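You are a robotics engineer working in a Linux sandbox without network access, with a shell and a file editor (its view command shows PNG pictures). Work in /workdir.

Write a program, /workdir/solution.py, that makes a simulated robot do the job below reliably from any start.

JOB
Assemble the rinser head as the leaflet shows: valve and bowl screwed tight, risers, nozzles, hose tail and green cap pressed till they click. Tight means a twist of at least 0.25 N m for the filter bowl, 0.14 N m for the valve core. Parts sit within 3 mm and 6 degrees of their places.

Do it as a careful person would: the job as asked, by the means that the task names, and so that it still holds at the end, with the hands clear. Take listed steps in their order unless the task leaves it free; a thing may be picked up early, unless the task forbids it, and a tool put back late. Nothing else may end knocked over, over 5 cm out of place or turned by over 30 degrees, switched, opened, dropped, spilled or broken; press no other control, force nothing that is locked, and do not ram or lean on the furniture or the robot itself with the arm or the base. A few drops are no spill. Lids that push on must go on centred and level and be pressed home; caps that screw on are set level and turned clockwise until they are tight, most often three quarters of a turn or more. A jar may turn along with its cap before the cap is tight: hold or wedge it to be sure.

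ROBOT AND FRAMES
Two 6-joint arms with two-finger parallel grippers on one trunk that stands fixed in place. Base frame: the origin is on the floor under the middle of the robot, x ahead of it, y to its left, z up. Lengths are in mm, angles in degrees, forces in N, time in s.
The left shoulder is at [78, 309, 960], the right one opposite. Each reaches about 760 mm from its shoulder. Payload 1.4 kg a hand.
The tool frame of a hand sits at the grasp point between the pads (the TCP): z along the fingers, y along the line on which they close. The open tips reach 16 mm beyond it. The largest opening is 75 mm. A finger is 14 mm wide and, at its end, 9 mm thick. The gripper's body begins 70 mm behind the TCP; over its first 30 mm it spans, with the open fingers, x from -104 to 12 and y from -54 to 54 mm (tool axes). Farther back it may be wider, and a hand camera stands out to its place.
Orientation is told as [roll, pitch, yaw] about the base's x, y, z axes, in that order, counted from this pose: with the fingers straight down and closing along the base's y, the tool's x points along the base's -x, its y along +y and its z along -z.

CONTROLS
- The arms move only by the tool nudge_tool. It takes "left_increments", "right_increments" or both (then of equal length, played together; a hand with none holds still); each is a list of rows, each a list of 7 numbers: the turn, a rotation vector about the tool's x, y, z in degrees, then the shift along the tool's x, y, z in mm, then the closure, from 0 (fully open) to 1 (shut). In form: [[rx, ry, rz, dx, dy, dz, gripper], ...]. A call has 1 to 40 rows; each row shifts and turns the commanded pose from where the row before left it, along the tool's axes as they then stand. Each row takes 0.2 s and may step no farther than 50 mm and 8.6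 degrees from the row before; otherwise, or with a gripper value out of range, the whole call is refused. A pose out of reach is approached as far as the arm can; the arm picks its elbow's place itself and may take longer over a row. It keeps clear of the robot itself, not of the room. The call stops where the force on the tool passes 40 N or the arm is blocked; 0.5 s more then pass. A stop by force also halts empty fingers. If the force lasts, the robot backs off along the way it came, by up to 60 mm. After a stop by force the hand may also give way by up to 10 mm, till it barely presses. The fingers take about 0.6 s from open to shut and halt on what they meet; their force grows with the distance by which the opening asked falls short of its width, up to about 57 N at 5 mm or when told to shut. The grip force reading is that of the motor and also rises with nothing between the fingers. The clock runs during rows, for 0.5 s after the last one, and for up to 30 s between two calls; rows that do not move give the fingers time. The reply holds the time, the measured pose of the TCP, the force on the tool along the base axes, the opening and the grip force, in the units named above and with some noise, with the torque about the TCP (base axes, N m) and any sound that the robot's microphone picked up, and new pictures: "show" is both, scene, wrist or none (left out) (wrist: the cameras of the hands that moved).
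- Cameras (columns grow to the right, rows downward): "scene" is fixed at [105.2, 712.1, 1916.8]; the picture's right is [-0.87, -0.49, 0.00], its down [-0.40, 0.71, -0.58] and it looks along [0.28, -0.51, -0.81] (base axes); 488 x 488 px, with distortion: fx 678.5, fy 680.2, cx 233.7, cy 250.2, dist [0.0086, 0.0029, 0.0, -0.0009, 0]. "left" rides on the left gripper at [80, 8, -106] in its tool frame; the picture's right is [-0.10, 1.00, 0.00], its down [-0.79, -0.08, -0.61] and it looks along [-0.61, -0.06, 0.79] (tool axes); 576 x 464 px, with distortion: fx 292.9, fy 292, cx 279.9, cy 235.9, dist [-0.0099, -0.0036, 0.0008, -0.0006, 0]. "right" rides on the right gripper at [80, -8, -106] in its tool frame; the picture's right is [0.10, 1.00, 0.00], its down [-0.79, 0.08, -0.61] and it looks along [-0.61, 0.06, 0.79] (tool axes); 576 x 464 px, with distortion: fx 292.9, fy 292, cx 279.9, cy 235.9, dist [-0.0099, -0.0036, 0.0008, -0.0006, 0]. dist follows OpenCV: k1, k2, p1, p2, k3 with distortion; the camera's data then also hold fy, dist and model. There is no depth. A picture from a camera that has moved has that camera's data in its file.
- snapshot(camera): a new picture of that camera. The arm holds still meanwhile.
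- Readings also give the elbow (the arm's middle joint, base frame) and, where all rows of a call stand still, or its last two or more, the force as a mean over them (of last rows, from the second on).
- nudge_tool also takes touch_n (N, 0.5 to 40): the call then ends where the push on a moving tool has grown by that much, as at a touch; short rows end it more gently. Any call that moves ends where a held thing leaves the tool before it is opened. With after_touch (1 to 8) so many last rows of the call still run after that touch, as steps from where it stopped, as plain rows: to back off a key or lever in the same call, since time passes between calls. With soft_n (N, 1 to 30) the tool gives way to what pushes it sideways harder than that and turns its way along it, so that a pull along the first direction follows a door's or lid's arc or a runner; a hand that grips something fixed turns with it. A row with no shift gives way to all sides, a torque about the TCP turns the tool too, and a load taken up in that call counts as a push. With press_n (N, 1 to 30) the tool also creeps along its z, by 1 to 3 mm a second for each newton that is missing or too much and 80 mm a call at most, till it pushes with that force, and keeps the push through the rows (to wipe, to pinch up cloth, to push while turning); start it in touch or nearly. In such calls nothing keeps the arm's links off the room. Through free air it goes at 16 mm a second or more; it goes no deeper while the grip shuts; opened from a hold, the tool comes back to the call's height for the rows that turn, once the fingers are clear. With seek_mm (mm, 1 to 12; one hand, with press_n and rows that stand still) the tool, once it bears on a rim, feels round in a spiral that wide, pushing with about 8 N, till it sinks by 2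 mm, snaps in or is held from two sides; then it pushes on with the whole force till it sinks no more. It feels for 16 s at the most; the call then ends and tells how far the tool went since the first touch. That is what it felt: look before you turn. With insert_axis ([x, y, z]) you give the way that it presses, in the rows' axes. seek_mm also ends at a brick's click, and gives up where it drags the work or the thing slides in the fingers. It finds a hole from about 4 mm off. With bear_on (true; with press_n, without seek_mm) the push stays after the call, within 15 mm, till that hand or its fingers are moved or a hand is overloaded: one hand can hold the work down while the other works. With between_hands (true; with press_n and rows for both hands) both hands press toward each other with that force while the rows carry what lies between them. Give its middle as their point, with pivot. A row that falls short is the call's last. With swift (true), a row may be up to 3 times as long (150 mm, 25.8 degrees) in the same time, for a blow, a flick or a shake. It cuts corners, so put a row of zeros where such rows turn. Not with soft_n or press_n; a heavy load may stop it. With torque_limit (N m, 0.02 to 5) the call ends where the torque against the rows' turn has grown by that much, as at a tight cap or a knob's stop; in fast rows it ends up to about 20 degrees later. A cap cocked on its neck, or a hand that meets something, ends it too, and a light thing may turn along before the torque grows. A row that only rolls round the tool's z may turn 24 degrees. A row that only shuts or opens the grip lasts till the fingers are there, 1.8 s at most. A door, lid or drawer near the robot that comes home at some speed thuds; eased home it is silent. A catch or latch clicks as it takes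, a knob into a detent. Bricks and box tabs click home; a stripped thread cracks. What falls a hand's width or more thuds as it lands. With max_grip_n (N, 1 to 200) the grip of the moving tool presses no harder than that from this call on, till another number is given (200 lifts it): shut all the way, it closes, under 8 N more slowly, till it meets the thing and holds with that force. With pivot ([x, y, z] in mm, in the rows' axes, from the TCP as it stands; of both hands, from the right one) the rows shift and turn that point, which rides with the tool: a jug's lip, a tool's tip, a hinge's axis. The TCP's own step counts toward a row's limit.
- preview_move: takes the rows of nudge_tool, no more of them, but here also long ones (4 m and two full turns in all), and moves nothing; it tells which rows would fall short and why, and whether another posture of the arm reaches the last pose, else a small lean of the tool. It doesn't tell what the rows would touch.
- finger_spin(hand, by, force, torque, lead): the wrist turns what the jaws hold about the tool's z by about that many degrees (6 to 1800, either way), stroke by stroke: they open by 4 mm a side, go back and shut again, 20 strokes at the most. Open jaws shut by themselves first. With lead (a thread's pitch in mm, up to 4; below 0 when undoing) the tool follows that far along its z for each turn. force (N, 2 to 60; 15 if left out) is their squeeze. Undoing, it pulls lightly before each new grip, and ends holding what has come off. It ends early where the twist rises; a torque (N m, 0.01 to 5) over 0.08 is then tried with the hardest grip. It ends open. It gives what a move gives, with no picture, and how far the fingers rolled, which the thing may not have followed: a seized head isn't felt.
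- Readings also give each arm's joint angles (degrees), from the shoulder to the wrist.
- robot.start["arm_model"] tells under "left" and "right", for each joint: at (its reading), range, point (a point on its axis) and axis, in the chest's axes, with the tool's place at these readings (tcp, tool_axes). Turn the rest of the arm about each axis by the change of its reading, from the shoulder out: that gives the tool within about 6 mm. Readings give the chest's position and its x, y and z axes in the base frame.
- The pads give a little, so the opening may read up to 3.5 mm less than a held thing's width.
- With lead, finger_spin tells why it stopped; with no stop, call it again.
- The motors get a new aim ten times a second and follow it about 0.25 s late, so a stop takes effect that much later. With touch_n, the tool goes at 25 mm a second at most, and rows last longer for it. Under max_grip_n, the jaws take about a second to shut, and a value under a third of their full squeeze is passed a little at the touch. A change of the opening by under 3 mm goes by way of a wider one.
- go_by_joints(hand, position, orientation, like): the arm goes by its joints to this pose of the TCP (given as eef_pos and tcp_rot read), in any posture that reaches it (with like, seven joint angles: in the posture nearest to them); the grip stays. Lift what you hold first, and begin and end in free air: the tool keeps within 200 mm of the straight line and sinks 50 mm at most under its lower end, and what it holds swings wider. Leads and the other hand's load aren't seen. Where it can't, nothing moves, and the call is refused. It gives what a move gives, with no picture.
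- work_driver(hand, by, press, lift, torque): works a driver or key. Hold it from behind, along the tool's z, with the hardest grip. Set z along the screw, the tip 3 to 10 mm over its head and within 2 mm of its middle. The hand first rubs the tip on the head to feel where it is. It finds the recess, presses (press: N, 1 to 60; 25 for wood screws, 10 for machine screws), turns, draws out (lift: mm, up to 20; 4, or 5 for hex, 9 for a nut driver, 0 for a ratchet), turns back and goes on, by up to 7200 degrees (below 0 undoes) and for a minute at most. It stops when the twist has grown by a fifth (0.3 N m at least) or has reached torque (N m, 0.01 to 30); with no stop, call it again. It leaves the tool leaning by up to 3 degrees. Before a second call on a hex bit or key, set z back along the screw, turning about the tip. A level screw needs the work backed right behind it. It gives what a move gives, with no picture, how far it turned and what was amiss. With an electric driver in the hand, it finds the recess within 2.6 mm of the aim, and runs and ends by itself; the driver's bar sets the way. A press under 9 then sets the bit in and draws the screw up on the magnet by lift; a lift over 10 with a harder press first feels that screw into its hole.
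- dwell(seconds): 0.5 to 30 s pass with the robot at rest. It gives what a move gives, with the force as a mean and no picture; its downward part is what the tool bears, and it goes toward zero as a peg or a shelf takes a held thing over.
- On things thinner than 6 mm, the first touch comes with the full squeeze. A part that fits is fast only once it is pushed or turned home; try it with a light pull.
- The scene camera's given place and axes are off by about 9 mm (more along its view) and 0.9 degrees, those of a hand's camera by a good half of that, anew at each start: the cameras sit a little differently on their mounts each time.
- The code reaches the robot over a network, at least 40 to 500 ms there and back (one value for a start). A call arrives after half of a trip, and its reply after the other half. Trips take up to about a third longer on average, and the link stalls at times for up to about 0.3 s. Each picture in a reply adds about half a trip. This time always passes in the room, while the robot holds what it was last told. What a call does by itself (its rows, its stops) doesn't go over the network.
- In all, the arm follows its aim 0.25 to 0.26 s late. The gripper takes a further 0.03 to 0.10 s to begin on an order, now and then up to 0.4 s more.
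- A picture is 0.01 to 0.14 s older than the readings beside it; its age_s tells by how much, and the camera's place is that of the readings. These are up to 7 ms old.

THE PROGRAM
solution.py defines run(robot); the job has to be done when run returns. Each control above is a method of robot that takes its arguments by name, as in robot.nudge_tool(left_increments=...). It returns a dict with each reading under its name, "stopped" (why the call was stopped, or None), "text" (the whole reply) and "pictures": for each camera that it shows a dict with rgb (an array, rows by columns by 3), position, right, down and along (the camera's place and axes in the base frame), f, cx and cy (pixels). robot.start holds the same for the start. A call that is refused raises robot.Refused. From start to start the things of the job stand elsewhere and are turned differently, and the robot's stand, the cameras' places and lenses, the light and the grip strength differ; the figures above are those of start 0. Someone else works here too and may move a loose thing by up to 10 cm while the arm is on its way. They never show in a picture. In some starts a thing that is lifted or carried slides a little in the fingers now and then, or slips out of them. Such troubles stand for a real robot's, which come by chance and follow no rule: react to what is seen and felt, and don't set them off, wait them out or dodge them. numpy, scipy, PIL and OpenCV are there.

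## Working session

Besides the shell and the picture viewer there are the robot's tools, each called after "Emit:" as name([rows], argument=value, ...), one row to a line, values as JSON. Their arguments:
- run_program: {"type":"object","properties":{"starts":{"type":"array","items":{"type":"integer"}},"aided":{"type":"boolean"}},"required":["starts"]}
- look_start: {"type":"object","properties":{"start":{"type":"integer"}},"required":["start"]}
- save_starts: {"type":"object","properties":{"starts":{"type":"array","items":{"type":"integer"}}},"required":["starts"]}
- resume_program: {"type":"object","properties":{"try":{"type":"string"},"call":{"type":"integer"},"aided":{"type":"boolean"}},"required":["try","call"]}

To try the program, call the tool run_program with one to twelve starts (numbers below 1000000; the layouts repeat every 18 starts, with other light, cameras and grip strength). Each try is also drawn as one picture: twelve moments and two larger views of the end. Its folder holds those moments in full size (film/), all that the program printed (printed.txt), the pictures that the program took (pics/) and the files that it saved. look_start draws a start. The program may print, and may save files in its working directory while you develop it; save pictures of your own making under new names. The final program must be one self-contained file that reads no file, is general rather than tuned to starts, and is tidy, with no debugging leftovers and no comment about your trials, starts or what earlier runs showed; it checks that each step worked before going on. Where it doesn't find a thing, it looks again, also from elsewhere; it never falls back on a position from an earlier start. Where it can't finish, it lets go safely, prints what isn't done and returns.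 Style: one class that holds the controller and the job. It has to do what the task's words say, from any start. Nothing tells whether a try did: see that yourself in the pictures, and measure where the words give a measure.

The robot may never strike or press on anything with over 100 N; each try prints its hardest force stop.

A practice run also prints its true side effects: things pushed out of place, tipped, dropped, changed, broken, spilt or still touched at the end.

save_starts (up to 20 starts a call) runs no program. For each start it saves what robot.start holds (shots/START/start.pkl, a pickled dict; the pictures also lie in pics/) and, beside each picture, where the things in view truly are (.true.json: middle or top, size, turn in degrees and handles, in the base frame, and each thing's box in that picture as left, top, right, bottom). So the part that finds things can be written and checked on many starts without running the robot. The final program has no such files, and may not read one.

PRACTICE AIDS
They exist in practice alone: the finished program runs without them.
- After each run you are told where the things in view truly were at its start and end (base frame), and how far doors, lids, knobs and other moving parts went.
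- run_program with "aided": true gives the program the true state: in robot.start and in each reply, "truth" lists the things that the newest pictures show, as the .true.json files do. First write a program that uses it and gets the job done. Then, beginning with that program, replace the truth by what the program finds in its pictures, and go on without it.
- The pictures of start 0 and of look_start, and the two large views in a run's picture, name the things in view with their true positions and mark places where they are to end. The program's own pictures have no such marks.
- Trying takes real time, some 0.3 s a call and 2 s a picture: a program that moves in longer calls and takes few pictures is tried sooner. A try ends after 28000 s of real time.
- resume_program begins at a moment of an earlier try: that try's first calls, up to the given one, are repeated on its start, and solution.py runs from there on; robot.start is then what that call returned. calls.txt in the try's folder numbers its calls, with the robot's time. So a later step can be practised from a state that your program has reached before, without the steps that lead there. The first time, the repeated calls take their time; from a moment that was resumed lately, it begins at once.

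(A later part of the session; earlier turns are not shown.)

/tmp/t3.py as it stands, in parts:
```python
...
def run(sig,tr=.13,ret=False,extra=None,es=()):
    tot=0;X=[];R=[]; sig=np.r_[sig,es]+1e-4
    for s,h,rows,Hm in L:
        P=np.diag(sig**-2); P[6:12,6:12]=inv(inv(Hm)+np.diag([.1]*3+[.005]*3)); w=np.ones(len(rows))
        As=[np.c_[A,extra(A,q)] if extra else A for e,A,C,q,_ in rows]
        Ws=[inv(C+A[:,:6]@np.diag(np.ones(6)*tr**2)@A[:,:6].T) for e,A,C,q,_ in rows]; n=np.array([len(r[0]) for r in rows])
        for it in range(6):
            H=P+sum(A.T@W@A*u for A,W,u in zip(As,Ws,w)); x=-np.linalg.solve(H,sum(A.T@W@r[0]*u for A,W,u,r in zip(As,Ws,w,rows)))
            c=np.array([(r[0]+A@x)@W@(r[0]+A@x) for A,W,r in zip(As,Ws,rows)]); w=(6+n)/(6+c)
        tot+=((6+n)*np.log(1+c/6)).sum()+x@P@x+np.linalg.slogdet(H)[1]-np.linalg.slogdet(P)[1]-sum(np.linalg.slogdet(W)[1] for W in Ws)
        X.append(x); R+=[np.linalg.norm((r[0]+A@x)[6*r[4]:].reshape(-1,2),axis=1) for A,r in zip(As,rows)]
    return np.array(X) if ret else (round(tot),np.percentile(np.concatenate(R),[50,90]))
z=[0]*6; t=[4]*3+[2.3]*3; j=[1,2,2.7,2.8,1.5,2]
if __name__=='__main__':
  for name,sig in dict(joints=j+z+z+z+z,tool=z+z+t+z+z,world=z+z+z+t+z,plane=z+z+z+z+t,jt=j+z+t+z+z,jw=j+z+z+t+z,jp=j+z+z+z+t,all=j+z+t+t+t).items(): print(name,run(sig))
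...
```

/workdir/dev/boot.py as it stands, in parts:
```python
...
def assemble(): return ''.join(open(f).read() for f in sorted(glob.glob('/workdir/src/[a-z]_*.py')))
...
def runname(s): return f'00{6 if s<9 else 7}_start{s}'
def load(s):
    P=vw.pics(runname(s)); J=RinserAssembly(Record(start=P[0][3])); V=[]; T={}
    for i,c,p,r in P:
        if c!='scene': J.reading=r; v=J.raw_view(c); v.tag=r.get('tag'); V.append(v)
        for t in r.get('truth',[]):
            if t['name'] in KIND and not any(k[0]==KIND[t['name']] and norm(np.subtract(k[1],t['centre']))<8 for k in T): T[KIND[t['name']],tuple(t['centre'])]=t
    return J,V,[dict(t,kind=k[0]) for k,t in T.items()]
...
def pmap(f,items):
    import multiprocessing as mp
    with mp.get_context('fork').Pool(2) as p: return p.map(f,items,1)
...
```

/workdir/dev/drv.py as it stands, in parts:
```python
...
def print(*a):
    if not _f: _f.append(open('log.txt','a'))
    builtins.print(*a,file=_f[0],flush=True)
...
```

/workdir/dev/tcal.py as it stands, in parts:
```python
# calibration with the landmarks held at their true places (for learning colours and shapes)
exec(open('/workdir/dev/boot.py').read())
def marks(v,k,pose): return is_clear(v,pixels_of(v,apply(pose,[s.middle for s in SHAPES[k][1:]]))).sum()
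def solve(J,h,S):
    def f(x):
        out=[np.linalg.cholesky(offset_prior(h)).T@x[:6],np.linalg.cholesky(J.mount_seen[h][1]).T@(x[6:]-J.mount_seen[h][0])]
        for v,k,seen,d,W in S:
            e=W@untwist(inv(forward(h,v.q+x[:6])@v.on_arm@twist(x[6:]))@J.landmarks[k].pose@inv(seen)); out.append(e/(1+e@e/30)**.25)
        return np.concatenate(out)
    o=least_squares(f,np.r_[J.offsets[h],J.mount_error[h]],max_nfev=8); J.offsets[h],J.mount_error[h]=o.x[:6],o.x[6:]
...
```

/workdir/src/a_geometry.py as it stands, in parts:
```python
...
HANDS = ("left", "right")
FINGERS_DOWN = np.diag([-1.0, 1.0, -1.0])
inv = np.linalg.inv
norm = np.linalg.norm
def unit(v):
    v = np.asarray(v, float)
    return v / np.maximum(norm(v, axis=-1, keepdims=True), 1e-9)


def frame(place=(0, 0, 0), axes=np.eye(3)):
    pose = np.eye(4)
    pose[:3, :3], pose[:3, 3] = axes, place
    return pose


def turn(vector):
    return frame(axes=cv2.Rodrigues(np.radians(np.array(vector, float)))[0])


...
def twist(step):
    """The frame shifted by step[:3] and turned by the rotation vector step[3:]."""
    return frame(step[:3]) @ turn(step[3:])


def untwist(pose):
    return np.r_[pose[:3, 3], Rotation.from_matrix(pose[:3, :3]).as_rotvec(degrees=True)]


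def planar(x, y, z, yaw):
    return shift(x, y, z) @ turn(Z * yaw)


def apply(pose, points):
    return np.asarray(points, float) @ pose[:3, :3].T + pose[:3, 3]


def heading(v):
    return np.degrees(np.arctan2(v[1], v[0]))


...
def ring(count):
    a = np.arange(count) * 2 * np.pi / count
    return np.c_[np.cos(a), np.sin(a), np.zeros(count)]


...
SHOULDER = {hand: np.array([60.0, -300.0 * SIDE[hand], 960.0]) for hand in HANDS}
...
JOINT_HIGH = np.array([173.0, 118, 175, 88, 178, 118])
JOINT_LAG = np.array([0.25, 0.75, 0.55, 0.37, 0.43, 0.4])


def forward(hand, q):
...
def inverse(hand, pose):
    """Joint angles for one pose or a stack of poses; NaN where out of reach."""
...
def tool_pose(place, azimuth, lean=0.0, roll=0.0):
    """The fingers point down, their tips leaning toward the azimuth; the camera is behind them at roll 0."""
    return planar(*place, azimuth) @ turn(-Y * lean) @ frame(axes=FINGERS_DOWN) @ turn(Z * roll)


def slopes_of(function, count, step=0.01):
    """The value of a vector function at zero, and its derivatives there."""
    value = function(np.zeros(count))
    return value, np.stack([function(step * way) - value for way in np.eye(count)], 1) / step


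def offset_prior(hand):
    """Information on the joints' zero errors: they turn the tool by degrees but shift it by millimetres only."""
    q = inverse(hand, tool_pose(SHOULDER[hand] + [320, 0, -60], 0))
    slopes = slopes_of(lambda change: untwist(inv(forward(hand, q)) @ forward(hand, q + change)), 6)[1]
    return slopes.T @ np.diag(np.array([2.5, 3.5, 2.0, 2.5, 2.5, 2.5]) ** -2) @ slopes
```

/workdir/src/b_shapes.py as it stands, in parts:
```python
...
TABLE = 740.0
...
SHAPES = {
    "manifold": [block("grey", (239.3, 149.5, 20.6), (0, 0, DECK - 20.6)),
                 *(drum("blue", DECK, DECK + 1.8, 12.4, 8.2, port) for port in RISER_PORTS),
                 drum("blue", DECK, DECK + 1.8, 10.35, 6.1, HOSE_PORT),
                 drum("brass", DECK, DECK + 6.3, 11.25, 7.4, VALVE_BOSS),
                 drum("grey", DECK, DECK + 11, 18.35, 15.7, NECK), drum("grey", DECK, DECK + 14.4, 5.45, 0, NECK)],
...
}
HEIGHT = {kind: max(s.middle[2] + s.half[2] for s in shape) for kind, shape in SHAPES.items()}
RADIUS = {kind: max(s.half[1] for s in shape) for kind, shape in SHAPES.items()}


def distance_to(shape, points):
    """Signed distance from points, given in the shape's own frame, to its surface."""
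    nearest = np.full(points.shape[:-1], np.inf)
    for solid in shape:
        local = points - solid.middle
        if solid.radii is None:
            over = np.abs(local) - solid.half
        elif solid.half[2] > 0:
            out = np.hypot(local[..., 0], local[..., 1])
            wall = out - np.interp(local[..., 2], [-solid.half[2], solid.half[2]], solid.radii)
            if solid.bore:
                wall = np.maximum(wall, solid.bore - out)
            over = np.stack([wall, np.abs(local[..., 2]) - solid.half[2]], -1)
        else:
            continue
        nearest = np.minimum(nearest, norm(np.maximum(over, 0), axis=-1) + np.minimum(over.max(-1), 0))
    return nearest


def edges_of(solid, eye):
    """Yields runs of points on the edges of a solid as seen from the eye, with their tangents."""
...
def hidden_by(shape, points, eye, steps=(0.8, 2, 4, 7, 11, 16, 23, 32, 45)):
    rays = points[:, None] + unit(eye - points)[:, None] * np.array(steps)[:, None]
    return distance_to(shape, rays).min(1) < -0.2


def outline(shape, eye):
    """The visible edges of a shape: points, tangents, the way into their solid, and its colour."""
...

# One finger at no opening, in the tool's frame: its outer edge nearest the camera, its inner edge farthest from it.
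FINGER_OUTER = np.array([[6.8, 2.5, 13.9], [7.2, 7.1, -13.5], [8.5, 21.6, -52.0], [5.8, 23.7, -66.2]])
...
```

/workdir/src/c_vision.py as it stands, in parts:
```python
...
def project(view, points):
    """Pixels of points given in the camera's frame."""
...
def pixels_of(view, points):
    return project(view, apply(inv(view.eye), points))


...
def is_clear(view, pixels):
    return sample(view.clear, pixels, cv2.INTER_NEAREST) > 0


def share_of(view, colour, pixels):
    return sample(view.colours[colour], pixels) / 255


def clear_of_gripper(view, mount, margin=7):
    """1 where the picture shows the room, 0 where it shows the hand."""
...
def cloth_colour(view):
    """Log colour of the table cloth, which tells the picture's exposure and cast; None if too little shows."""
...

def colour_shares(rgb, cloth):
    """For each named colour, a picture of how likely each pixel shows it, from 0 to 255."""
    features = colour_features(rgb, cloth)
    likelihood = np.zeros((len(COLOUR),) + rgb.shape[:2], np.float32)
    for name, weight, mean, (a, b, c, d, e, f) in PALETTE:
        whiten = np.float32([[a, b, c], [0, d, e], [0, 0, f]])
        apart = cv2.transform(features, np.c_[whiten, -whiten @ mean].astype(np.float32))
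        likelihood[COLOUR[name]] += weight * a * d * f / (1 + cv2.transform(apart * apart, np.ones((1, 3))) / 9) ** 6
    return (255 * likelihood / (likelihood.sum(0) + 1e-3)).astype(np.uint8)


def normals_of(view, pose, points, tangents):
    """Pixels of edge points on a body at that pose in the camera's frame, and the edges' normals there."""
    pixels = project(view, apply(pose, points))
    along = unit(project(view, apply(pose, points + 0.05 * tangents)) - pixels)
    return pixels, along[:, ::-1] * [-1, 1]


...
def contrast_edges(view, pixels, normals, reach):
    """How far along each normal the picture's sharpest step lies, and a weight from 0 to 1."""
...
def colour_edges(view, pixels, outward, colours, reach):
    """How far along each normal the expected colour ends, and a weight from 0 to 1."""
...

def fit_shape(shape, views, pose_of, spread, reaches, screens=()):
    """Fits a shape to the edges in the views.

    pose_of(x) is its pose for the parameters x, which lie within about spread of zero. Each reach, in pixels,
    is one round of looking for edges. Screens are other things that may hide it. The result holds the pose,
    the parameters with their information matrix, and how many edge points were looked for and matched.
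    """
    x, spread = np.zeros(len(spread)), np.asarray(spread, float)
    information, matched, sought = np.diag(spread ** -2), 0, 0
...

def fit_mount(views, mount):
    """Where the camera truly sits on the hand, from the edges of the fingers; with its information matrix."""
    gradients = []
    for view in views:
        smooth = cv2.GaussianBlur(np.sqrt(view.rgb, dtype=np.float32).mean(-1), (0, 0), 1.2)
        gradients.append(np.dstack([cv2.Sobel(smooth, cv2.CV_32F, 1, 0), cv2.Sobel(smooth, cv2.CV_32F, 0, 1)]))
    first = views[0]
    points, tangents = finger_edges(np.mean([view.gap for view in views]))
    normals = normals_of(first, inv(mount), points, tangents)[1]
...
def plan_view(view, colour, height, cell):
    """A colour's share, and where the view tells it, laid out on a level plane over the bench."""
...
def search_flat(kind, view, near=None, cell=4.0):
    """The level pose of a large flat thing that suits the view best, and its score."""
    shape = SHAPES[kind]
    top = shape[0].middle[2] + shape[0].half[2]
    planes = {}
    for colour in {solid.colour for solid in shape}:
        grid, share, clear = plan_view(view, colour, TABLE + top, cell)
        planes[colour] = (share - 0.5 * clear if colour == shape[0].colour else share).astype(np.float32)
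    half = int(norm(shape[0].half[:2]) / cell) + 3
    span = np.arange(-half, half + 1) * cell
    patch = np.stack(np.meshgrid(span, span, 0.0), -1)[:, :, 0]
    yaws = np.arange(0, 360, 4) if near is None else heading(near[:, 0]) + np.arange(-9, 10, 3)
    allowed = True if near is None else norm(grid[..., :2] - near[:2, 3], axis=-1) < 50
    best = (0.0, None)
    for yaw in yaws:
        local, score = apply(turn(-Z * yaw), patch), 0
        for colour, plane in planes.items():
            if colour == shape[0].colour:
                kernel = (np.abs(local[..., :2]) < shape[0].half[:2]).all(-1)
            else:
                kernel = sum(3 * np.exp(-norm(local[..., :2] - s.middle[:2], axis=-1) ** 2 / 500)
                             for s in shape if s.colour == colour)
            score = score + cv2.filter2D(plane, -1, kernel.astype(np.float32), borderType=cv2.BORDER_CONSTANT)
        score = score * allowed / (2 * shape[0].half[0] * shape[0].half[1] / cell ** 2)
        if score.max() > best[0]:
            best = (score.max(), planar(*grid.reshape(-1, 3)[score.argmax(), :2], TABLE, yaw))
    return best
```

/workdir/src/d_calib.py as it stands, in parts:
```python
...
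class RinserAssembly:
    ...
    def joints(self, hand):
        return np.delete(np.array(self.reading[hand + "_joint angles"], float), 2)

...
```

```bash
cd /workdir/dev; cat > /tmp/t5.py <<'E'
exec(open('/workdir/dev/boot.py').read())
exec(open('/tmp/t3.py').read().split("if __name__")[0].replace('X=[]','XX=[]').replace('X.append','XX.append').replace('array(X)','array(XX)'))
LAG={}
for s in range(18):
    for r in pickle.load(open(f'/workdir/runs/{runname(s)}/log.pkl','rb')):
        for h in HANDS:
            q=np.delete(np.array(r[h+'_joint angles'],float),2)
            LAG[tuple(q)]=inverse(h,frame(*r['cmd'][h]))-q if 'cmd' in r else np.zeros(6)
def grav(q):
    T=forward('right',q); out=[]
    def U(q):
        a,b,c=np.radians(np.cumsum(q[1:4])); T=forward('right',q); e=264*np.cos(a); w=e+245*np.cos(b)+60*np.sin(b)
        return (1.2*e/2+.9*(e+w)/2+.6*(w+50*np.cos(c))+.8*apply(T,[-35,0,-105])[2])*9.81e-3
    return slopes_of(lambda d:np.array([U(q+d)]),6)[1][0]*57.3
G={k:grav(np.array(k)) for k in {tuple(r[3]) for l in L for r in l[2]}}; print(np.mean(list(G.values()),0),np.std(list(G.values()),0))
def shared(f,names,sig,tr):
    "generalised least squares for terms common to all starts"
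    Hs=0;gs=0; sg=sig+1e-4; b=None
    for outer in range(3):
      Hs=0;gs=0
      for s,h,rows,Hm in L:
        P=np.diag(sg**-2); P[6:12,6:12]=inv(inv(Hm)+np.diag([.1]*3+[.005]*3)); B=[f(A,q,h) for e,A,C,q,_ in rows]
        if b is None: b=np.zeros(B[0].shape[1])
        Ws=[inv(C+A[:,:6]@np.diag(np.ones(6)*tr**2)@A[:,:6].T) for e,A,C,q,_ in rows]; n=np.array([len(r[0]) for r in rows]); w=np.ones(len(rows)); es=[r[0]+k@b for r,k in zip(rows,B)]; As=[r[1] for r in rows]
        for it in range(4):
            H=P+sum(A.T@W@A*u for A,W,u in zip(As,Ws,w)); x=-np.linalg.solve(H,sum(A.T@W@e*u for A,W,u,e in zip(As,Ws,w,es)))
            c=np.array([(e+A@x)@W@(e+A@x) for A,W,e in zip(As,Ws,es)]); w=(6+n)/(6+c)
        M=sum(k.T@W@A*u for k,A,W,u in zip(B,As,Ws,w)); Hs=Hs+sum(k.T@W@k*u for k,W,u in zip(B,Ws,w))-M@inv(H)@M.T; gs=gs+sum(k.T@W@(e+A@x)*u for k,A,W,u,e in zip(B,As,Ws,w,es))
      b=b-np.linalg.solve(Hs+np.eye(len(b))*.01,gs)
    old=[l[2][:] for l in L]
    for s,h,rows,Hm in L: rows[:]=[(e+f(A,q,h)@b,A,C,q,m) for e,A,C,q,m in rows]
    print(names,b,'+-',np.sqrt(np.diag(inv(Hs+np.eye(len(b))*.01))),run(sig,tr),[run(sig,t)[0] for t in(.03,.05,.08,.12)]); 
    new=[l[2][:] for l in L]
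    for l,o in zip(L,old): l[2][:]=o
    return new
sig=np.array([.5,.3,.2,2,2,2]+z+z+[8,3,1,0,0,0]+z,float); print(run(sig,.1))
fg=lambda A,q,h:A[:,1:6]*G[tuple(q)][1:]; fl=lambda A,q,h:A[:,:6]*np.tanh(LAG[tuple(q)]/JOINT_LAG*2); fs=lambda A,q,h:A[:,3:6]*np.tanh(G[tuple(q)][3:]/.05)
fc=lambda A,q,h:np.c_[A[:,1:4],A[:,[12,14]]]
shared(fg,'grav',sig,.1); shared(fl,'lag',sig,.1); shared(fs,'gsign',sig,.1); shared(fc,'const',sig,.1)
new=shared(lambda A,q,h:np.c_[fg(A,q,h),fl(A,q,h),fs(A,q,h),fc(A,q,h)],'all',sig,.08)
for l,o in zip(L,new): l[2][:]=o
for nm,f,n in(('g',fg,5),('l',fl,6),('s',fs,3)): print(nm,[run(sig,.06,extra=lambda A,q:f(A,q,0),es=[e]*n)[0] for e in(0,.03,.07,.15)])
q0=np.array([0,30,70,75,90,0]); print([run(sig,.06,extra=lambda A,q:A[:,:6]*(q-q0)/57.3,es=[e]*6) for e in(.15,.3,.6)])
E
python3 /tmp/t5.py
```

```text
[ 0.   -9.31 -4.64 -0.12  0.   -0.  ] [0.   1.69 0.24 0.22 0.06 0.  ]
(7146, array([1.89, 3.75]))
grav [-0.03 -0.03 -0.61 -0.81 24.37] +- [0.   0.01 0.04 0.13 7.81] (6666, array([1.62, 3.28])) [8756, 7713, 6896, 6580]
lag [-0.15 -0.05 -0.05 -0.06 -0.02 -0.05] +- [0.01 0.01 0.01 0.01 0.01 0.01] (6518, array([1.59, 3.45])) [8472, 7467, 6716, 6456]
gsign [-0.16 -0.08  1.6 ] +- [0.01 0.01 0.63] (6801, array([1.7 , 3.44])) [9123, 7990, 7075, 6682]
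const [ 0.21  0.28 -0.22 -0.09 -2.25] +- [0.06 0.07  nan 0.08 0.2 ] (7020, array([1.81, 3.6 ])) [9582, 8345, 7334, 6872]
all [-0.07  0.02 -0.34 -1.38  0.04 -0.16 -0.06 -0.03 -0.01 -0.03 -0.05 -0.08  0.    0.73 -0.8   0.57 -0.33 -0.19 -0.09] +- [0.   0.04 0.07 0.35 9.99 0.01 0.01 0.01 0.01 0.01 0.01 0.01 0.03 0.74 0.09 0.2   nan 0.08 0.23] (5864, array([1.09, 2.55])) [6647, 6136, 5864, 5946]
g [5994, 6017, 6066, 6144]
l [5994, 6022, 6136, 6355]
s [5994, 5990, 6006, 6060]
[(5932, array([0.94, 2.16])), (5997, array([0.91, 2.12])), (6164, array([0.9, 2.1]))]/tmp/t5.py:32: RuntimeWarning: invalid value encountered in sqrt
  print(names,b,'+-',np.sqrt(np.diag(inv(Hs+np.eye(len(b))*.01))),run(sig,tr),[run(sig,t)[0] for t in(.03,.05,.08,.12)]);
```

```bash
cd /workdir/dev; python3 - <<'E'
s=open('/tmp/t5.py').read(); s=s[:s.index('shared(fg,')]
s+='''
def fb(A,q,h):
    r=np.radians(q); return np.c_[A[:,1]*np.sin(r[1]),A[:,1],A[:,2],A[:,3]*np.sin(r[1:4].sum()),A[:,3]*np.cos(r[5]),A[:,4]*np.cos(r[4]),A[:,4]*np.sin(r[5])]
new=shared(lambda A,q,h:np.c_[fb(A,q,h),fl(A,q,h)],'all',sig,.08)
for l,o in zip(L,new): l[2][:]=o
tr=np.ones(6)*.08
for j in range(6): tr[j]=min((run(sig,np.where(np.arange(6)==j,t,tr))[0],t) for t in(.02,.05,.08,.12,.18))[1]
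print(tr,run(sig,tr)); Xs=run(sig,tr,ret=True); print(Xs.mean(0).reshape(-1,6),Xs.std(0).reshape(-1,6))
for p in([300,300,1000],[350,300,950],[400,300,900],[450,300,850]):
    E=[]
    for (s,h,*_),x in zip(L,Xs): q=inverse(h,tool_pose(np.array(p)*[1,-SIDE[h],1],0)); E.append(forward(h,q+x[:6])[:3,3]+x[18:21]-forward(h,q)[:3,3])
    print(p,np.mean(E,0),np.std(E,0))
'''
open('/tmp/t6.py','w').write(s)
E
python3 /tmp/t6.py
```

```text
[ 0.   -9.31 -4.64 -0.12  0.   -0.  ] [0.   1.69 0.24 0.22 0.06 0.  ]
(7146, array([1.89, 3.75]))
all [ 0.59 -0.49  0.52  0.92 -0.14  0.61  0.17 -0.16 -0.06 -0.02 -0.01 -0.03 -0.05] +- [0.03 0.08 0.07 0.05 0.03 0.07 0.02 0.01 0.01 0.01 0.01 0.01 0.01] (5891, array([1.11, 2.64])) [6697, 6175, 5891, 5965]
[0.08 0.08 0.02 0.08 0.18 0.08] (5686, array([1.14, 2.65]))
[[-0.02 -0.   -0.08 -0.27  0.39 -0.03]
 [ 0.3   0.    0.02 -0.03 -0.08 -0.  ]
 [-0.    0.   -0.    0.   -0.   -0.  ]
 [-0.    0.63  0.16 -0.   -0.   -0.  ]
 [-0.    0.    0.   -0.   -0.   -0.  ]] [[0.42 0.22 0.13 2.01 1.47 2.06]
 [0.42 0.37 0.26 0.17 0.16 0.02]
 [0.   0.   0.   0.   0.   0.  ]
 [8.32 2.52 0.62 0.   0.   0.  ]
 [0.   0.   0.   0.   0.   0.  ]]
[300, 300, 1000] [ 1.54 -0.22  0.49] [0.94 1.33 0.74]
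[350, 300, 950] [ 1.6  -0.23  0.49] [1.   1.13 0.61]
[400, 300, 900] [ 1.64 -0.25  0.49] [1.09 1.02 0.53]
[450, 300, 850] [ 1.66 -0.26  0.49] [1.2  1.04 0.5 ]
```

```bash
cd /workdir
cd src; python3 - <<'E'
s=open('a_geometry.py').read()
a=s.index('def offset_prior')
s=s[:a]+'''def bent(q, lag):
    """The links' angles for the motors' angles q, which trail their aim by lag: sag under gravity, and backlash."""
    r = np.radians(q)
    sag = [0, 0.59 * np.sin(r[1]) - 0.49, 0.52, 0.92 * np.sin(r[1:4].sum()) - 0.14 * np.cos(r[5]),
           0.61 * np.cos(r[4]) + 0.17 * np.sin(r[5]), 0]
    return q + sag - BACKLASH * np.tanh(2 * np.nan_to_num(lag) / JOINT_LAG)


def true_forward(hand, q, error):
    """The tool's pose for an arm whose error holds six joint offsets and a shift of its base."""
    return frame(error[6:9]) @ forward(hand, q + error[:6])


def error_prior(hand):
    """Information on an arm's error: it turns the tool by degrees, but shifts it by little."""
    q = inverse(hand, tool_pose(SHOULDER[hand] + [320, 0, -40], 0))
    slopes = slopes_of(lambda error: true_forward(hand, q, error)[:3, 3], 9)[1]
    return slopes.T @ slopes / 2.0 ** 2 + np.diag(np.array([0.7, 0.35, 0.25, 2.8, 2.5, 2.5, 14, 4, 1.2]) ** -2)


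'''
s=s.replace("JOINT_LAG = np.array([0.25, 0.75, 0.55, 0.37, 0.43, 0.4])\n","""JOINT_LAG = np.array([0.25, 0.75, 0.55, 0.37, 0.43, 0.4])  # how far friction keeps a joint from its aim
BACKLASH = np.array([0.16, 0.06, 0.02, 0.01, 0.03, 0.05])
JOINT_PLAY = np.array([0.1, 0.1, 0.05, 0.1, 0.18, 0.1])  # what is left unknown of a joint's angle
""")
open('a_geometry.py','w').write(s)

s=open('b_shapes.py').read()
s=s.replace('''# One finger at no opening''','''def skin_of(shape, count):
    """About so many points spread over a shape's surface, with normals scaled by area, and colours."""
    solids = [solid for solid in shape if solid.half[2] > 0]
    step = np.sqrt(sum(7 * solid.half @ np.roll(solid.half, 1) for solid in solids) / count)

    def spread(half):
        number = max(int(round(2 * half / step)), 1)
        return (np.arange(number) + 0.5) * 2 * half / number - half, 2 * half / number

    rows = []
    for solid in solids:
        patches = []
        if solid.radii is None:
            for axis, sense in itertools.product(range(3), (-1, 1)):
                depth, (us, du), (vs, dv) = solid.half[axis], *map(spread, np.roll(solid.half, -axis)[1:])
                patches += [(np.roll([sense * depth, u, v], axis), np.roll(X, axis) * sense * du * dv)
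                            for u in us for v in vs]
        else:
            heights, tall = spread(solid.half[2])
            taper = (solid.radii[0] - solid.radii[1]) / (2 * solid.half[2])
            bands = [(solid.radii.mean() - taper * z, z, tall, taper * tall) for z in heights]
            for sense, radius in zip((-1, 1), solid.radii):
                offsets, wide = spread((radius - solid.bore) / 2)
                bands += [((radius + solid.bore) / 2 + r, sense * solid.half[2], 0, sense * wide) for r in offsets]
            for radius, z, out, up in bands:
                spokes = ring(max(int(2 * np.pi * radius / step), 4))
                patches += [(s * radius + Z * z, (s * out + Z * up) * 2 * np.pi * radius / len(spokes)) for s in spokes]
        rows += [(solid.middle + point, normal, COLOUR[solid.colour]) for point, normal in patches]
    points, normals, colours = map(np.array, zip(*rows))
    outside = distance_to(shape, points + 0.3 * unit(normals)) > 0
    return Record(points=points[outside], normals=normals[outside], colours=colours[outside])


def corners_of(shape):
    """Points along the edges of a shape, among them those that it can rest on."""
    return np.vstack([points for solid in shape if solid.half[2] > 0 for points, _ in edges_of(solid, solid.middle)])


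SKIN = {kind: skin_of(SHAPES[kind], 200) for kind in PARTS}
CORNERS = {kind: corners_of(SHAPES[kind]) for kind in PARTS}

# One finger at no opening''')
s=s.replace("HEIGHT = {kind",'''LANDMARKS = ("manifold", "board")
PARTS = {"bar": 1, "seal": 1, "cap": 1, "nozzle": 4, "cartridge": 1, "riser": 2, "bowl": 1, "tail": 1, "core": 1}
HEIGHT = {kind''')
open('b_shapes.py','w').write(s)

s=open('c_vision.py').read()
a=s.index('def fit_shape'); b=s.index('def fit_mount')
s=s[:a]+'''def fit_shape(shape, views, pose_of, doubt, reaches, screens=()):
    """Fits a shape to the edges in the views.

    pose_of(x) is its pose for the parameters x, whose doubt is a covariance or a list of spreads. Each reach,
    in pixels, is one round of looking for edges. Screens are other things that may hide it. Where there are
    several views, each may slip a little. The result holds the pose, the parameters with their information
    matrix, and how many edge points were looked for and how many matched.
    """
    count = len(doubt)
    prior = np.eye(count + 2 * len(views)) * (0.5 if len(views) > 1 else 1e4)
    prior[:count, :count] = inv(doubt if np.ndim(doubt) == 2 else np.diag(np.square(doubt)))
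    x, information, matched, sought = np.zeros(len(prior)), prior, 0, 0
    for reach in reaches:
        pose, moves = slopes_of(lambda change: pose_of(x[:count] + change).ravel(), count)
        pose, rows = pose.reshape(4, 4), []
        for index, view in enumerate(views):
            to_camera, slip = inv(view.eye), slice(count + 2 * index, count + 2 * index + 2)
            points, tangents, inward, colours = outline(shape, apply(inv(pose), view.eye[:3, 3]))
            pixels, normals = normals_of(view, to_camera @ pose, points, tangents)
            keep = is_clear(view, pixels) & ~screened(screens, apply(pose, points), view)
            if keep.sum() < 4:
                continue
            points, inward, colours, pixels, normals = (a[keep] for a in (points, inward, colours, pixels, normals))
            inside = project(view, apply(to_camera @ pose, points + 0.05 * inward)) - pixels
            normals = normals * np.where((inside * normals).sum(1) > 0, -1, 1)[:, None]
            if reach > 3:
                offset, weight = colour_edges(view, pixels + x[slip], normals, colours, reach)
            else:
                offset, weight = contrast_edges(view, pixels + x[slip], normals, reach)
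            slopes = np.zeros((len(points), len(x)))
            for k in range(count):
                moved = project(view, apply(to_camera @ (pose + 0.01 * moves[:, k].reshape(4, 4)), points))
                slopes[:, k] = ((moved - pixels) * normals).sum(1) / 0.01
            slopes[:, slip] = normals
            rows.append((slopes, offset, weight))
        if not rows:
            break
        slopes, offsets, weights = map(np.concatenate, zip(*rows))
        change = np.zeros(len(x))
        for scale in (reach, reach / 2, reach / 3, reach / 4, reach / 4):
            trust = weights / (1 + ((slopes @ change - offsets) / scale) ** 2) / max(reach / 2, 0.8) ** 2
            information = slopes.T @ (slopes * trust[:, None]) + prior
            change = np.linalg.solve(information, slopes.T @ (trust * offsets) - prior @ x)
        x = x + change
        matched, sought = (weights * (np.abs(slopes @ change - offsets) < 0.8)).sum(), len(offsets)
    return Record(pose=pose_of(x[:count]), x=x[:count], doubt=inv(information)[:count, :count],
                  matched=matched, sought=sought, quality=matched / max(sought, 10))


def screened(things, points, view):
    """Which of the points one of the things hides from the view."""
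    hidden, eye = np.zeros(len(points), bool), view.eye[:3, 3]
    rays = unit(eye - points)
    for thing in things:
        offset = middle_of(thing) - points
        along = np.maximum((offset * rays).sum(1), 0)
        near = ~hidden & (norm(offset - along[:, None] * rays, axis=1) < SIZE[thing.kind])
        if near.any():
            local = inv(thing.pose)
            steps = np.maximum(along[near, None] + np.arange(-SIZE[thing.kind], SIZE[thing.kind], 4), 2)
            probes = apply(local, points[near, None] + rays[near, None] * steps[..., None])
            hidden[near] = distance_to(SHAPES[thing.kind], probes).min(1) < 0.5
    return hidden


def colour_match(kind, poses, views, screens=()):
    """How well the views' colours suit a part at each of the poses, which differ in their place only.

    Returns the net area that matches, in square mm a view, and the area that shows.
    """
    skin, net, area = SKIN[kind], np.zeros(len(poses)), 0.0
    pose = poses[len(poses) // 2]
    for view in views:
        eye = apply(inv(pose), view.eye[:3, 3])
        facing = (skin.normals * unit(eye - skin.points)).sum(1)
        shown = np.flatnonzero(facing > 0)
        shown = shown[~hidden_by(SHAPES[kind], skin.points[shown], eye, (2, 6, 12, 22))]
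        shown = shown[~screened(screens, apply(pose, skin.points[shown]), view)]
        pixels = pixels_of(view, skin.points[shown] @ pose[:3, :3].T + poses[:, None, :3, 3])
        share = np.zeros(pixels.shape[:2])
        for colour in np.unique(skin.colours[shown]):
            mine = skin.colours[shown] == colour
            share[:, mine] = share_of(view, colour, pixels[:, mine])
        weight = is_clear(view, pixels) * facing[shown]
        net += ((np.minimum(1.4 * share, 1) - 0.45) * weight).sum(1) / 0.55 / len(views)
        area += weight[len(poses) // 2].sum() / len(views)
    return net, area


'''+s[b:]
s=s.replace('''    return (255 * likelihood / (likelihood.sum(0) + 1e-3)).astype(np.uint8)
''','''    shares = likelihood / (likelihood.sum(0) + 1e-3)
    for (name, other), part in LOOKS_LIKE.items():
        shares[COLOUR[name]] += part * likelihood[COLOUR[other]] / (likelihood.sum(0) + 1e-3)
    return (255 * np.minimum(shares, 1)).astype(np.uint8)
''')
s=s.replace('''def colour_shares''','''LOOKS_LIKE = {("white", "steel"): 0.35, ("steel", "white"): 0.3, ("glass", "black"): 0.7, ("black", "glass"): 0.45,
              ("blue", "navy"): 0.8, ("brass", "brown"): 0.4}


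def colour_shares''')
open('c_vision.py','w').write(s)
s=open('b_shapes.py').read()
s=s.replace('''def distance_to(''','''SIZE = {kind: norm([max(s.half[0] for s in shape), RADIUS[kind] * (shape[0].radii is None), HEIGHT[kind] / 2]) + 1
        for kind, shape in SHAPES.items()}


def middle_of(thing):
    return apply(thing.pose, Z * HEIGHT[thing.kind] / 2)


def distance_to(''').replace("SHAPES.items()}\n\n\nSIZE","SHAPES.items()}\nSIZE")
open('b_shapes.py','w').write(s)
E
cat > d_calib.py <<'E'
# ---------------------------------------------------------------- the controller and the job

SIGHT_DOUBT = np.diag([0.15] * 3 + [0.003] * 3)


class RinserAssembly:
    """Finds the parts with the hand cameras and builds the rinser head from them."""

    def __init__(self, robot):
        self.robot, self.reading = robot, robot.start
        self.aim = {hand: self.tool_reading(hand) for hand in HANDS}
        self.error = {hand: np.zeros(15) for hand in HANDS}  # joint offsets, base shift, camera seat
        self.error_doubt, self.mount_seen, self.mount_told, self.cloth = {}, {}, {}, {}
        self.sightings, self.landmarks, self.parts = [], {}, []

    # ------------------------------------------------------------ calibration

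    def tool_reading(self, hand):
        axes = Rotation.from_euler("xyz", self.reading[hand + "_tcp_rot"], degrees=True).as_matrix()
        return frame(self.reading[hand + "_eef_pos"], axes @ FINGERS_DOWN)

    def joints(self, hand):
        return np.delete(np.array(self.reading[hand + "_joint angles"], float), 2)

    def links(self, hand):
        return bent(self.joints(hand), inverse(hand, self.aim[hand]) - self.joints(hand))

    def tool(self, hand):
        """Where the tool truly is."""
        rounding = inv(forward(hand, self.joints(hand))) @ self.tool_reading(hand)
        return true_forward(hand, self.links(hand), self.error[hand]) @ rounding

    def mount(self, hand):
        return self.mount_told[hand] @ twist(self.error[hand][9:])

    def raw_view(self, hand):
        picture = self.reading["pictures"][hand]
        left, _, right = np.linalg.svd(np.array([picture["right"], picture["down"], picture["along"]], float).T)
        told = frame(picture["position"], left @ right)
        return Record(hand=hand, rgb=np.ascontiguousarray(picture["rgb"]), dist=picture["dist"], q=self.links(hand),
                      focal=np.array([picture["f"], picture["fy"]]), centre=np.array([picture["cx"], picture["cy"]]),
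                      gap=self.reading[hand + "_finger_gap"], on_tool=inv(self.tool_reading(hand)) @ told,
                      on_arm=inv(forward(hand, self.joints(hand))) @ told)

    def eye_of(self, view, change=np.zeros(15)):
        error = self.error[view.hand] + change
        return true_forward(view.hand, view.q, error) @ view.on_arm @ twist(error[9:])

    def eye_doubt(self, view):
        """Covariances of the camera's pose: from the arm's unknown error, and from the play of its joints."""
        back = inv(self.eye_of(view))
        slopes = slopes_of(lambda change: untwist(back @ self.eye_of(view, change)), 15)[1]
        play = slopes[:, :6] * JOINT_PLAY
        return slopes @ self.error_doubt[view.hand] @ slopes.T, play @ play.T + SIGHT_DOUBT

    def develop(self, view):
        """Adds to a raw view the camera's true pose, the hand's outline and the colours."""
        view.eye, view.clear = self.eye_of(view), clear_of_gripper(view, self.mount(view.hand))
        cloth, usual = cloth_colour(view), self.cloth[view.hand]
        exposure = 0 if cloth is None or np.ptp(cloth - usual) > 0.06 else np.clip((cloth - usual).mean(), -0.4, 0.4)
        view.colours = colour_shares(view.rgb, usual + exposure)
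        return view

    def know_camera(self, views):
        """Learns a hand camera's seat and colour cast from its first raw views."""
        hand, first = views[0].hand, views[0].on_tool
        self.mount_told[hand] = first @ twist(np.mean([untwist(inv(first) @ view.on_tool) for view in views], 0))
        self.mount_seen[hand] = fit_mount(views, self.mount_told[hand])
        self.error[hand][9:] = self.mount_seen[hand][0]
        for view in views:
            view.eye, view.clear = self.eye_of(view), clear_of_gripper(view, self.mount(hand))
        self.cloth[hand] = np.median([c for c in map(cloth_colour, views) if c is not None], 0)
        self.adjust()

    def adjust(self):
        """One least-squares step for both arms' errors and the landmarks' poses, from all sightings."""
        size = 15 * len(HANDS) + 3 * len(LANDMARKS)
        information, pull = np.eye(size) * 1e-4, np.zeros(size)
        for k, hand in enumerate(HANDS):
            arm, seat = slice(15 * k, 15 * k + 9), slice(15 * k + 9, 15 * k + 15)
            seen, weight = self.mount_seen.get(hand, (np.zeros(6), np.eye(6)))
            information[arm, arm] += error_prior(hand)
            information[seat, seat] += weight
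            pull[arm] -= error_prior(hand) @ self.error[hand][:9]
            pull[seat] -= weight @ (self.error[hand][9:] - seen)
        for sighting in self.sightings:
            def miss(change):
                pose = self.landmarks[sighting.kind].pose @ planar(*change[15:17], 0, change[17])
                return untwist(inv(self.eye_of(sighting.view, change[:15])) @ pose @ inv(sighting.pose))

            now, slopes = slopes_of(miss, 18)
            play = slopes[:, :6] * JOINT_PLAY
            weight = inv(sighting.doubt + play @ play.T + SIGHT_DOUBT)
            if sighting.weighed:
                weight /= max(1, now @ weight @ now / 12)
            sighting.weighed = True
            index = np.r_[15 * HANDS.index(sighting.view.hand) + np.arange(15),
                          30 + 3 * LANDMARKS.index(sighting.kind) + np.arange(3)]
            information[np.ix_(index, index)] += slopes.T @ weight @ slopes
            pull[index] -= slopes.T @ weight @ now
        doubt = inv(information)
        step = doubt @ pull
        for k, hand in enumerate(HANDS):
            mine = slice(15 * k, 15 * k + 15)
            self.error[hand], self.error_doubt[hand] = self.error[hand] + step[mine], doubt[mine, mine]
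        for kind, (x, y, yaw) in zip(LANDMARKS, step[30:].reshape(-1, 3)):
            if kind in self.landmarks:
                self.landmarks[kind].pose = self.landmarks[kind].pose @ planar(x, y, 0, yaw)

    def sight(self, kind, view, guess, doubt, reaches, screens=()):
        """Measures a landmark's full pose from one view, whose own pose has that doubt."""
        return fit_shape(SHAPES[kind], [view], lambda x: view.eye @ twist(x) @ inv(view.eye) @ guess,
                         doubt, reaches, screens)

    def add_sighting(self, kind, view):
        """Looks for a landmark in a view, and improves the calibration if it shows well."""
        view.eye, known = self.eye_of(view), self.landmarks.get(kind)
        doubt = 4 * sum(self.eye_doubt(view))
        if known and np.trace(doubt[3:, 3:]) < 4:
            guesses = [known.pose]
        else:
            guesses = search_flat(kind, view, known and known.pose)
        guesses = [pose for pose in guesses if marks_shown(kind, view, pose) >= 4]
        doubt = doubt + np.diag([9, 9, 9, 0.1, 0.1, 0.1])
        fits = [(self.sight(kind, view, pose, doubt, (14, 7, 4, 3, 2)), pose) for pose in guesses]
        if not fits:
            return
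        fit, guess = max(fits, key=lambda pair: pair[0].matched)
        fit = self.sight(kind, view, fit.pose, [20, 20, 20, 4, 4, 4], (1.5, 1.5))
        if fit.matched > 60 and fit.quality > 0.45:
            self.landmarks.setdefault(kind, Record(kind=kind, pose=guess))
            self.sightings.append(Record(view=view, kind=kind, pose=inv(view.eye) @ fit.pose, doubt=fit.doubt,
                                         weighed=False))
            self.adjust()

    def calibrate(self, views):
        """Finds the manifold and the board in the views and learns from them where the hands truly are."""
        def coverage(pair):
            slab = SHAPES[pair[0]][0]
            share = plan_view(pair[1], slab.colour, TABLE + slab.middle[2] + slab.half[2], 8.0)[1]
            return cv2.blur(share, (33, 33)).max() / slab.half[0] / slab.half[1]

        for kind, view in sorted(itertools.product(LANDMARKS, views), key=coverage, reverse=True):
            self.add_sighting(kind, view)
        self.adjust()
        for view in views:
            view.eye = self.eye_of(view)
            information, pull = inv(self.eye_doubt(view)[1]), np.zeros(6)
            for sighting in (s for s in self.sightings if s.view is view):
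                weight = inv(sighting.doubt + SIGHT_DOUBT)
                information += weight
                pull += weight @ untwist(inv(view.eye) @ self.landmarks[sighting.kind].pose @ inv(sighting.pose))
            view.eye = view.eye @ twist(np.linalg.solve(information, pull))

E
python3 - <<'E'
s=open('c_vision.py').read()
s=s.replace('''"""The level pose of a large flat thing that suits the view best, and its score."""''','''"""The level poses of a large flat thing that suit the view best, near a given pose or anywhere."""''')
s=s.replace("    best = (0.0, None)\n    for yaw in yaws:","    best, found = 0.2 if near is not None else 0.4, []\n    for yaw in yaws:")
s=s.replace('''        if score.max() > best[0]:
            best = (score.max(), planar(*grid.reshape(-1, 3)[score.argmax(), :2], TABLE, yaw))
    return best
''','''        if score.max() > best:
            best, found = score.max(), [planar(*grid.reshape(-1, 3)[score.argmax(), :2], TABLE, yaw)]
    return found if near is not None else found + [pose @ turn(Z * 180) for pose in found]


def marks_shown(kind, view, pose):
    """How many of a landmark's ports or holes lie in the clear part of the view."""
    return is_clear(view, pixels_of(view, apply(pose, [solid.middle for solid in SHAPES[kind][1:]]))).sum()
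''')
open('c_vision.py','w').write(s)
s=open('/workdir/dev/boot.py').read()
s=s.replace("if c!='scene': J.reading=r;","if 'cmd' in r: J.aim={h:frame(*r['cmd'][h]) for h in HANDS}\n        if c!='scene': J.reading=r;")
open('/workdir/dev/boot.py','w').write(s)
E
cat > /workdir/dev/cal.py <<'E'
exec(open('/workdir/dev/boot.py').read())
def one(s):
    J,V,T=load(s); t=time.time(); S=[v for v in V if v.tag=='survey']
    for h in HANDS: J.know_camera([v for v in S if v.hand==h])
    for v in S: J.develop(v)
    J.calibrate(S); out=f'{s} {time.time()-t:.0f}s '+' '.join(h[0]+k[0]+str(sum(a.view.hand==h and a.kind==k for a in J.sightings)) for h in HANDS for k in LANDMARKS)
    for k in LANDMARKS:
        tr=[t for t in T if t['kind']==k][0]
        if k in J.landmarks: p=J.landmarks[k].pose; out+=f" {k[0]} {(p[:2,3]-tr['centre'][:2]).round(1)} {(heading(p[:,0])-tr['yaw']+180)%360-180:.1f}"
    E=np.array([untwist(inv(J.eye_of(a.view))@J.landmarks[a.kind].pose@inv(a.pose)) for a in J.sightings])
    out+=f" res {np.sqrt((E**2).mean(0)).round(1)}"
    print(out,flush=True)
    for v in V:
        if v.tag!='survey': J.develop(v)
    for v in V: v.colours=None
    J.robot=None; J.reading=None
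    pickle.dump((J,V,T),open(f'/workdir/cache/{s}.pkl','wb'))
if __name__=='__main__': pmap(one,[int(a) for a in sys.argv[1:]] or range(18))
E
cd ../dev; export OMP_NUM_THREADS=1 OPENBLAS_NUM_THREADS=1; python3 cal.py
```

```text
0 13s lm1 lb4 rm3 rb1 m [-2.  -0.3] 0.4 b [-1.3 -0.7] 0.2 res [1.2 1.6 1.  0.2 0.2 0.1]
1 14s lm1 lb4 rm4 rb1 m [-2.6  1. ] -0.2 b [-1.6  0.1] 0.1 res [0.8 1.9 1.3 0.3 0.3 0.2]
2 16s lm2 lb5 rm5 rb1 m [-1.6 -0.8] 0.2 b [-1.5 -0.6] -0.0 res [1.  0.6 0.6 0.1 0.2 0.2]
3 16s lm0 lb4 rm2 rb2 m [-1.7  2.6] -0.0 b [-1.1 -0.3] 0.1 res [0.8 0.7 0.5 0.2 0.2 0.2]
4 13s lm0 lb2 rm5 rb1 m [-1.7  1.5] 0.1 b [-3.3  0.7] 0.2 res [1.3 1.1 0.9 0.2 0.2 0.1]
5 13s lm0 lb4 rm5 rb1 m [-1.6  1. ] -0.4 b [-1.1 -0. ] -0.1 res [0.6 1.  0.6 0.2 0.2 0.2]
6 11s lm1 lb4 rm4 rb1 m [-2.2  0.4] -0.2 b [-1.  -0.6] 0.0 res [0.9 1.  0.9 0.2 0.2 0.2]
7 12s lm2 lb2 rm5 rb2 m [-1.7 -0.6] 0.0 b [-1.6 -1.4] -0.4 res [1.4 3.1 1.4 0.5 0.2 0.1]
8 12s lm1 lb3 rm5 rb3 m [-2.4 -1.5] -0.2 b [-0.3 -1.3] -0.2 res [1.1 1.  1.  0.2 0.2 0.1]
9 11s lm1 lb5 rm4 rb1 m [-1.4  2.2] 0.6 b [-2. -0.] 0.1 res [0.8 1.1 1.  0.2 0.3 0.2]
10 11s lm1 lb4 rm4 rb2 m [-1.9  0.2] -0.3 b [-1.1 -0.6] -0.1 res [1.  1.3 0.7 0.2 0.2 0.2]
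11 11s lm1 lb5 rm4 rb1 m [-0.4 -0. ] 0.4 b [-1.1 -0.7] 0.1 res [1.5 1.7 1.  0.3 0.3 0.2]
12 12s lm1 lb5 rm5 rb1 m [-2.3 -0.5] 0.2 b [-2.1 -0.6] -0.2 res [1.1 1.5 1.6 0.2 0.4 0.2]
13 13s lm0 lb4 rm4 rb1 m [-1.9  0.2] 0.0 b [-2.5 -0.8] 0.1 res [1.1 1.4 1.  0.3 0.3 0.3]
14 11s lm0 lb4 rm4 rb2 m [-2.1 -0. ] -0.3 b [-1.7 -0.7] -0.0 res [1.1 1.1 0.5 0.2 0.2 0.2]
15 13s lm1 lb5 rm4 rb1 m [-1.8  0.1] -0.3 b [-1.7 -0.2] 0.1 res [0.8 0.8 1.  0.2 0.3 0.2]
17 14s lm0 lb4 rm5 rb1 m [-2.3  1. ] -0.6 b [-1.2  0.8] -0.0 res [0.7 0.6 0.9 0.1 0.3 0.2]
16 19s lm0 lb4 rm4 rb2 m [-2.3  0.5] 0.4 b [-4.6 -0.8] 0.6 res [3.1 2.9 2.9 0.5 0.6 0.3]
```

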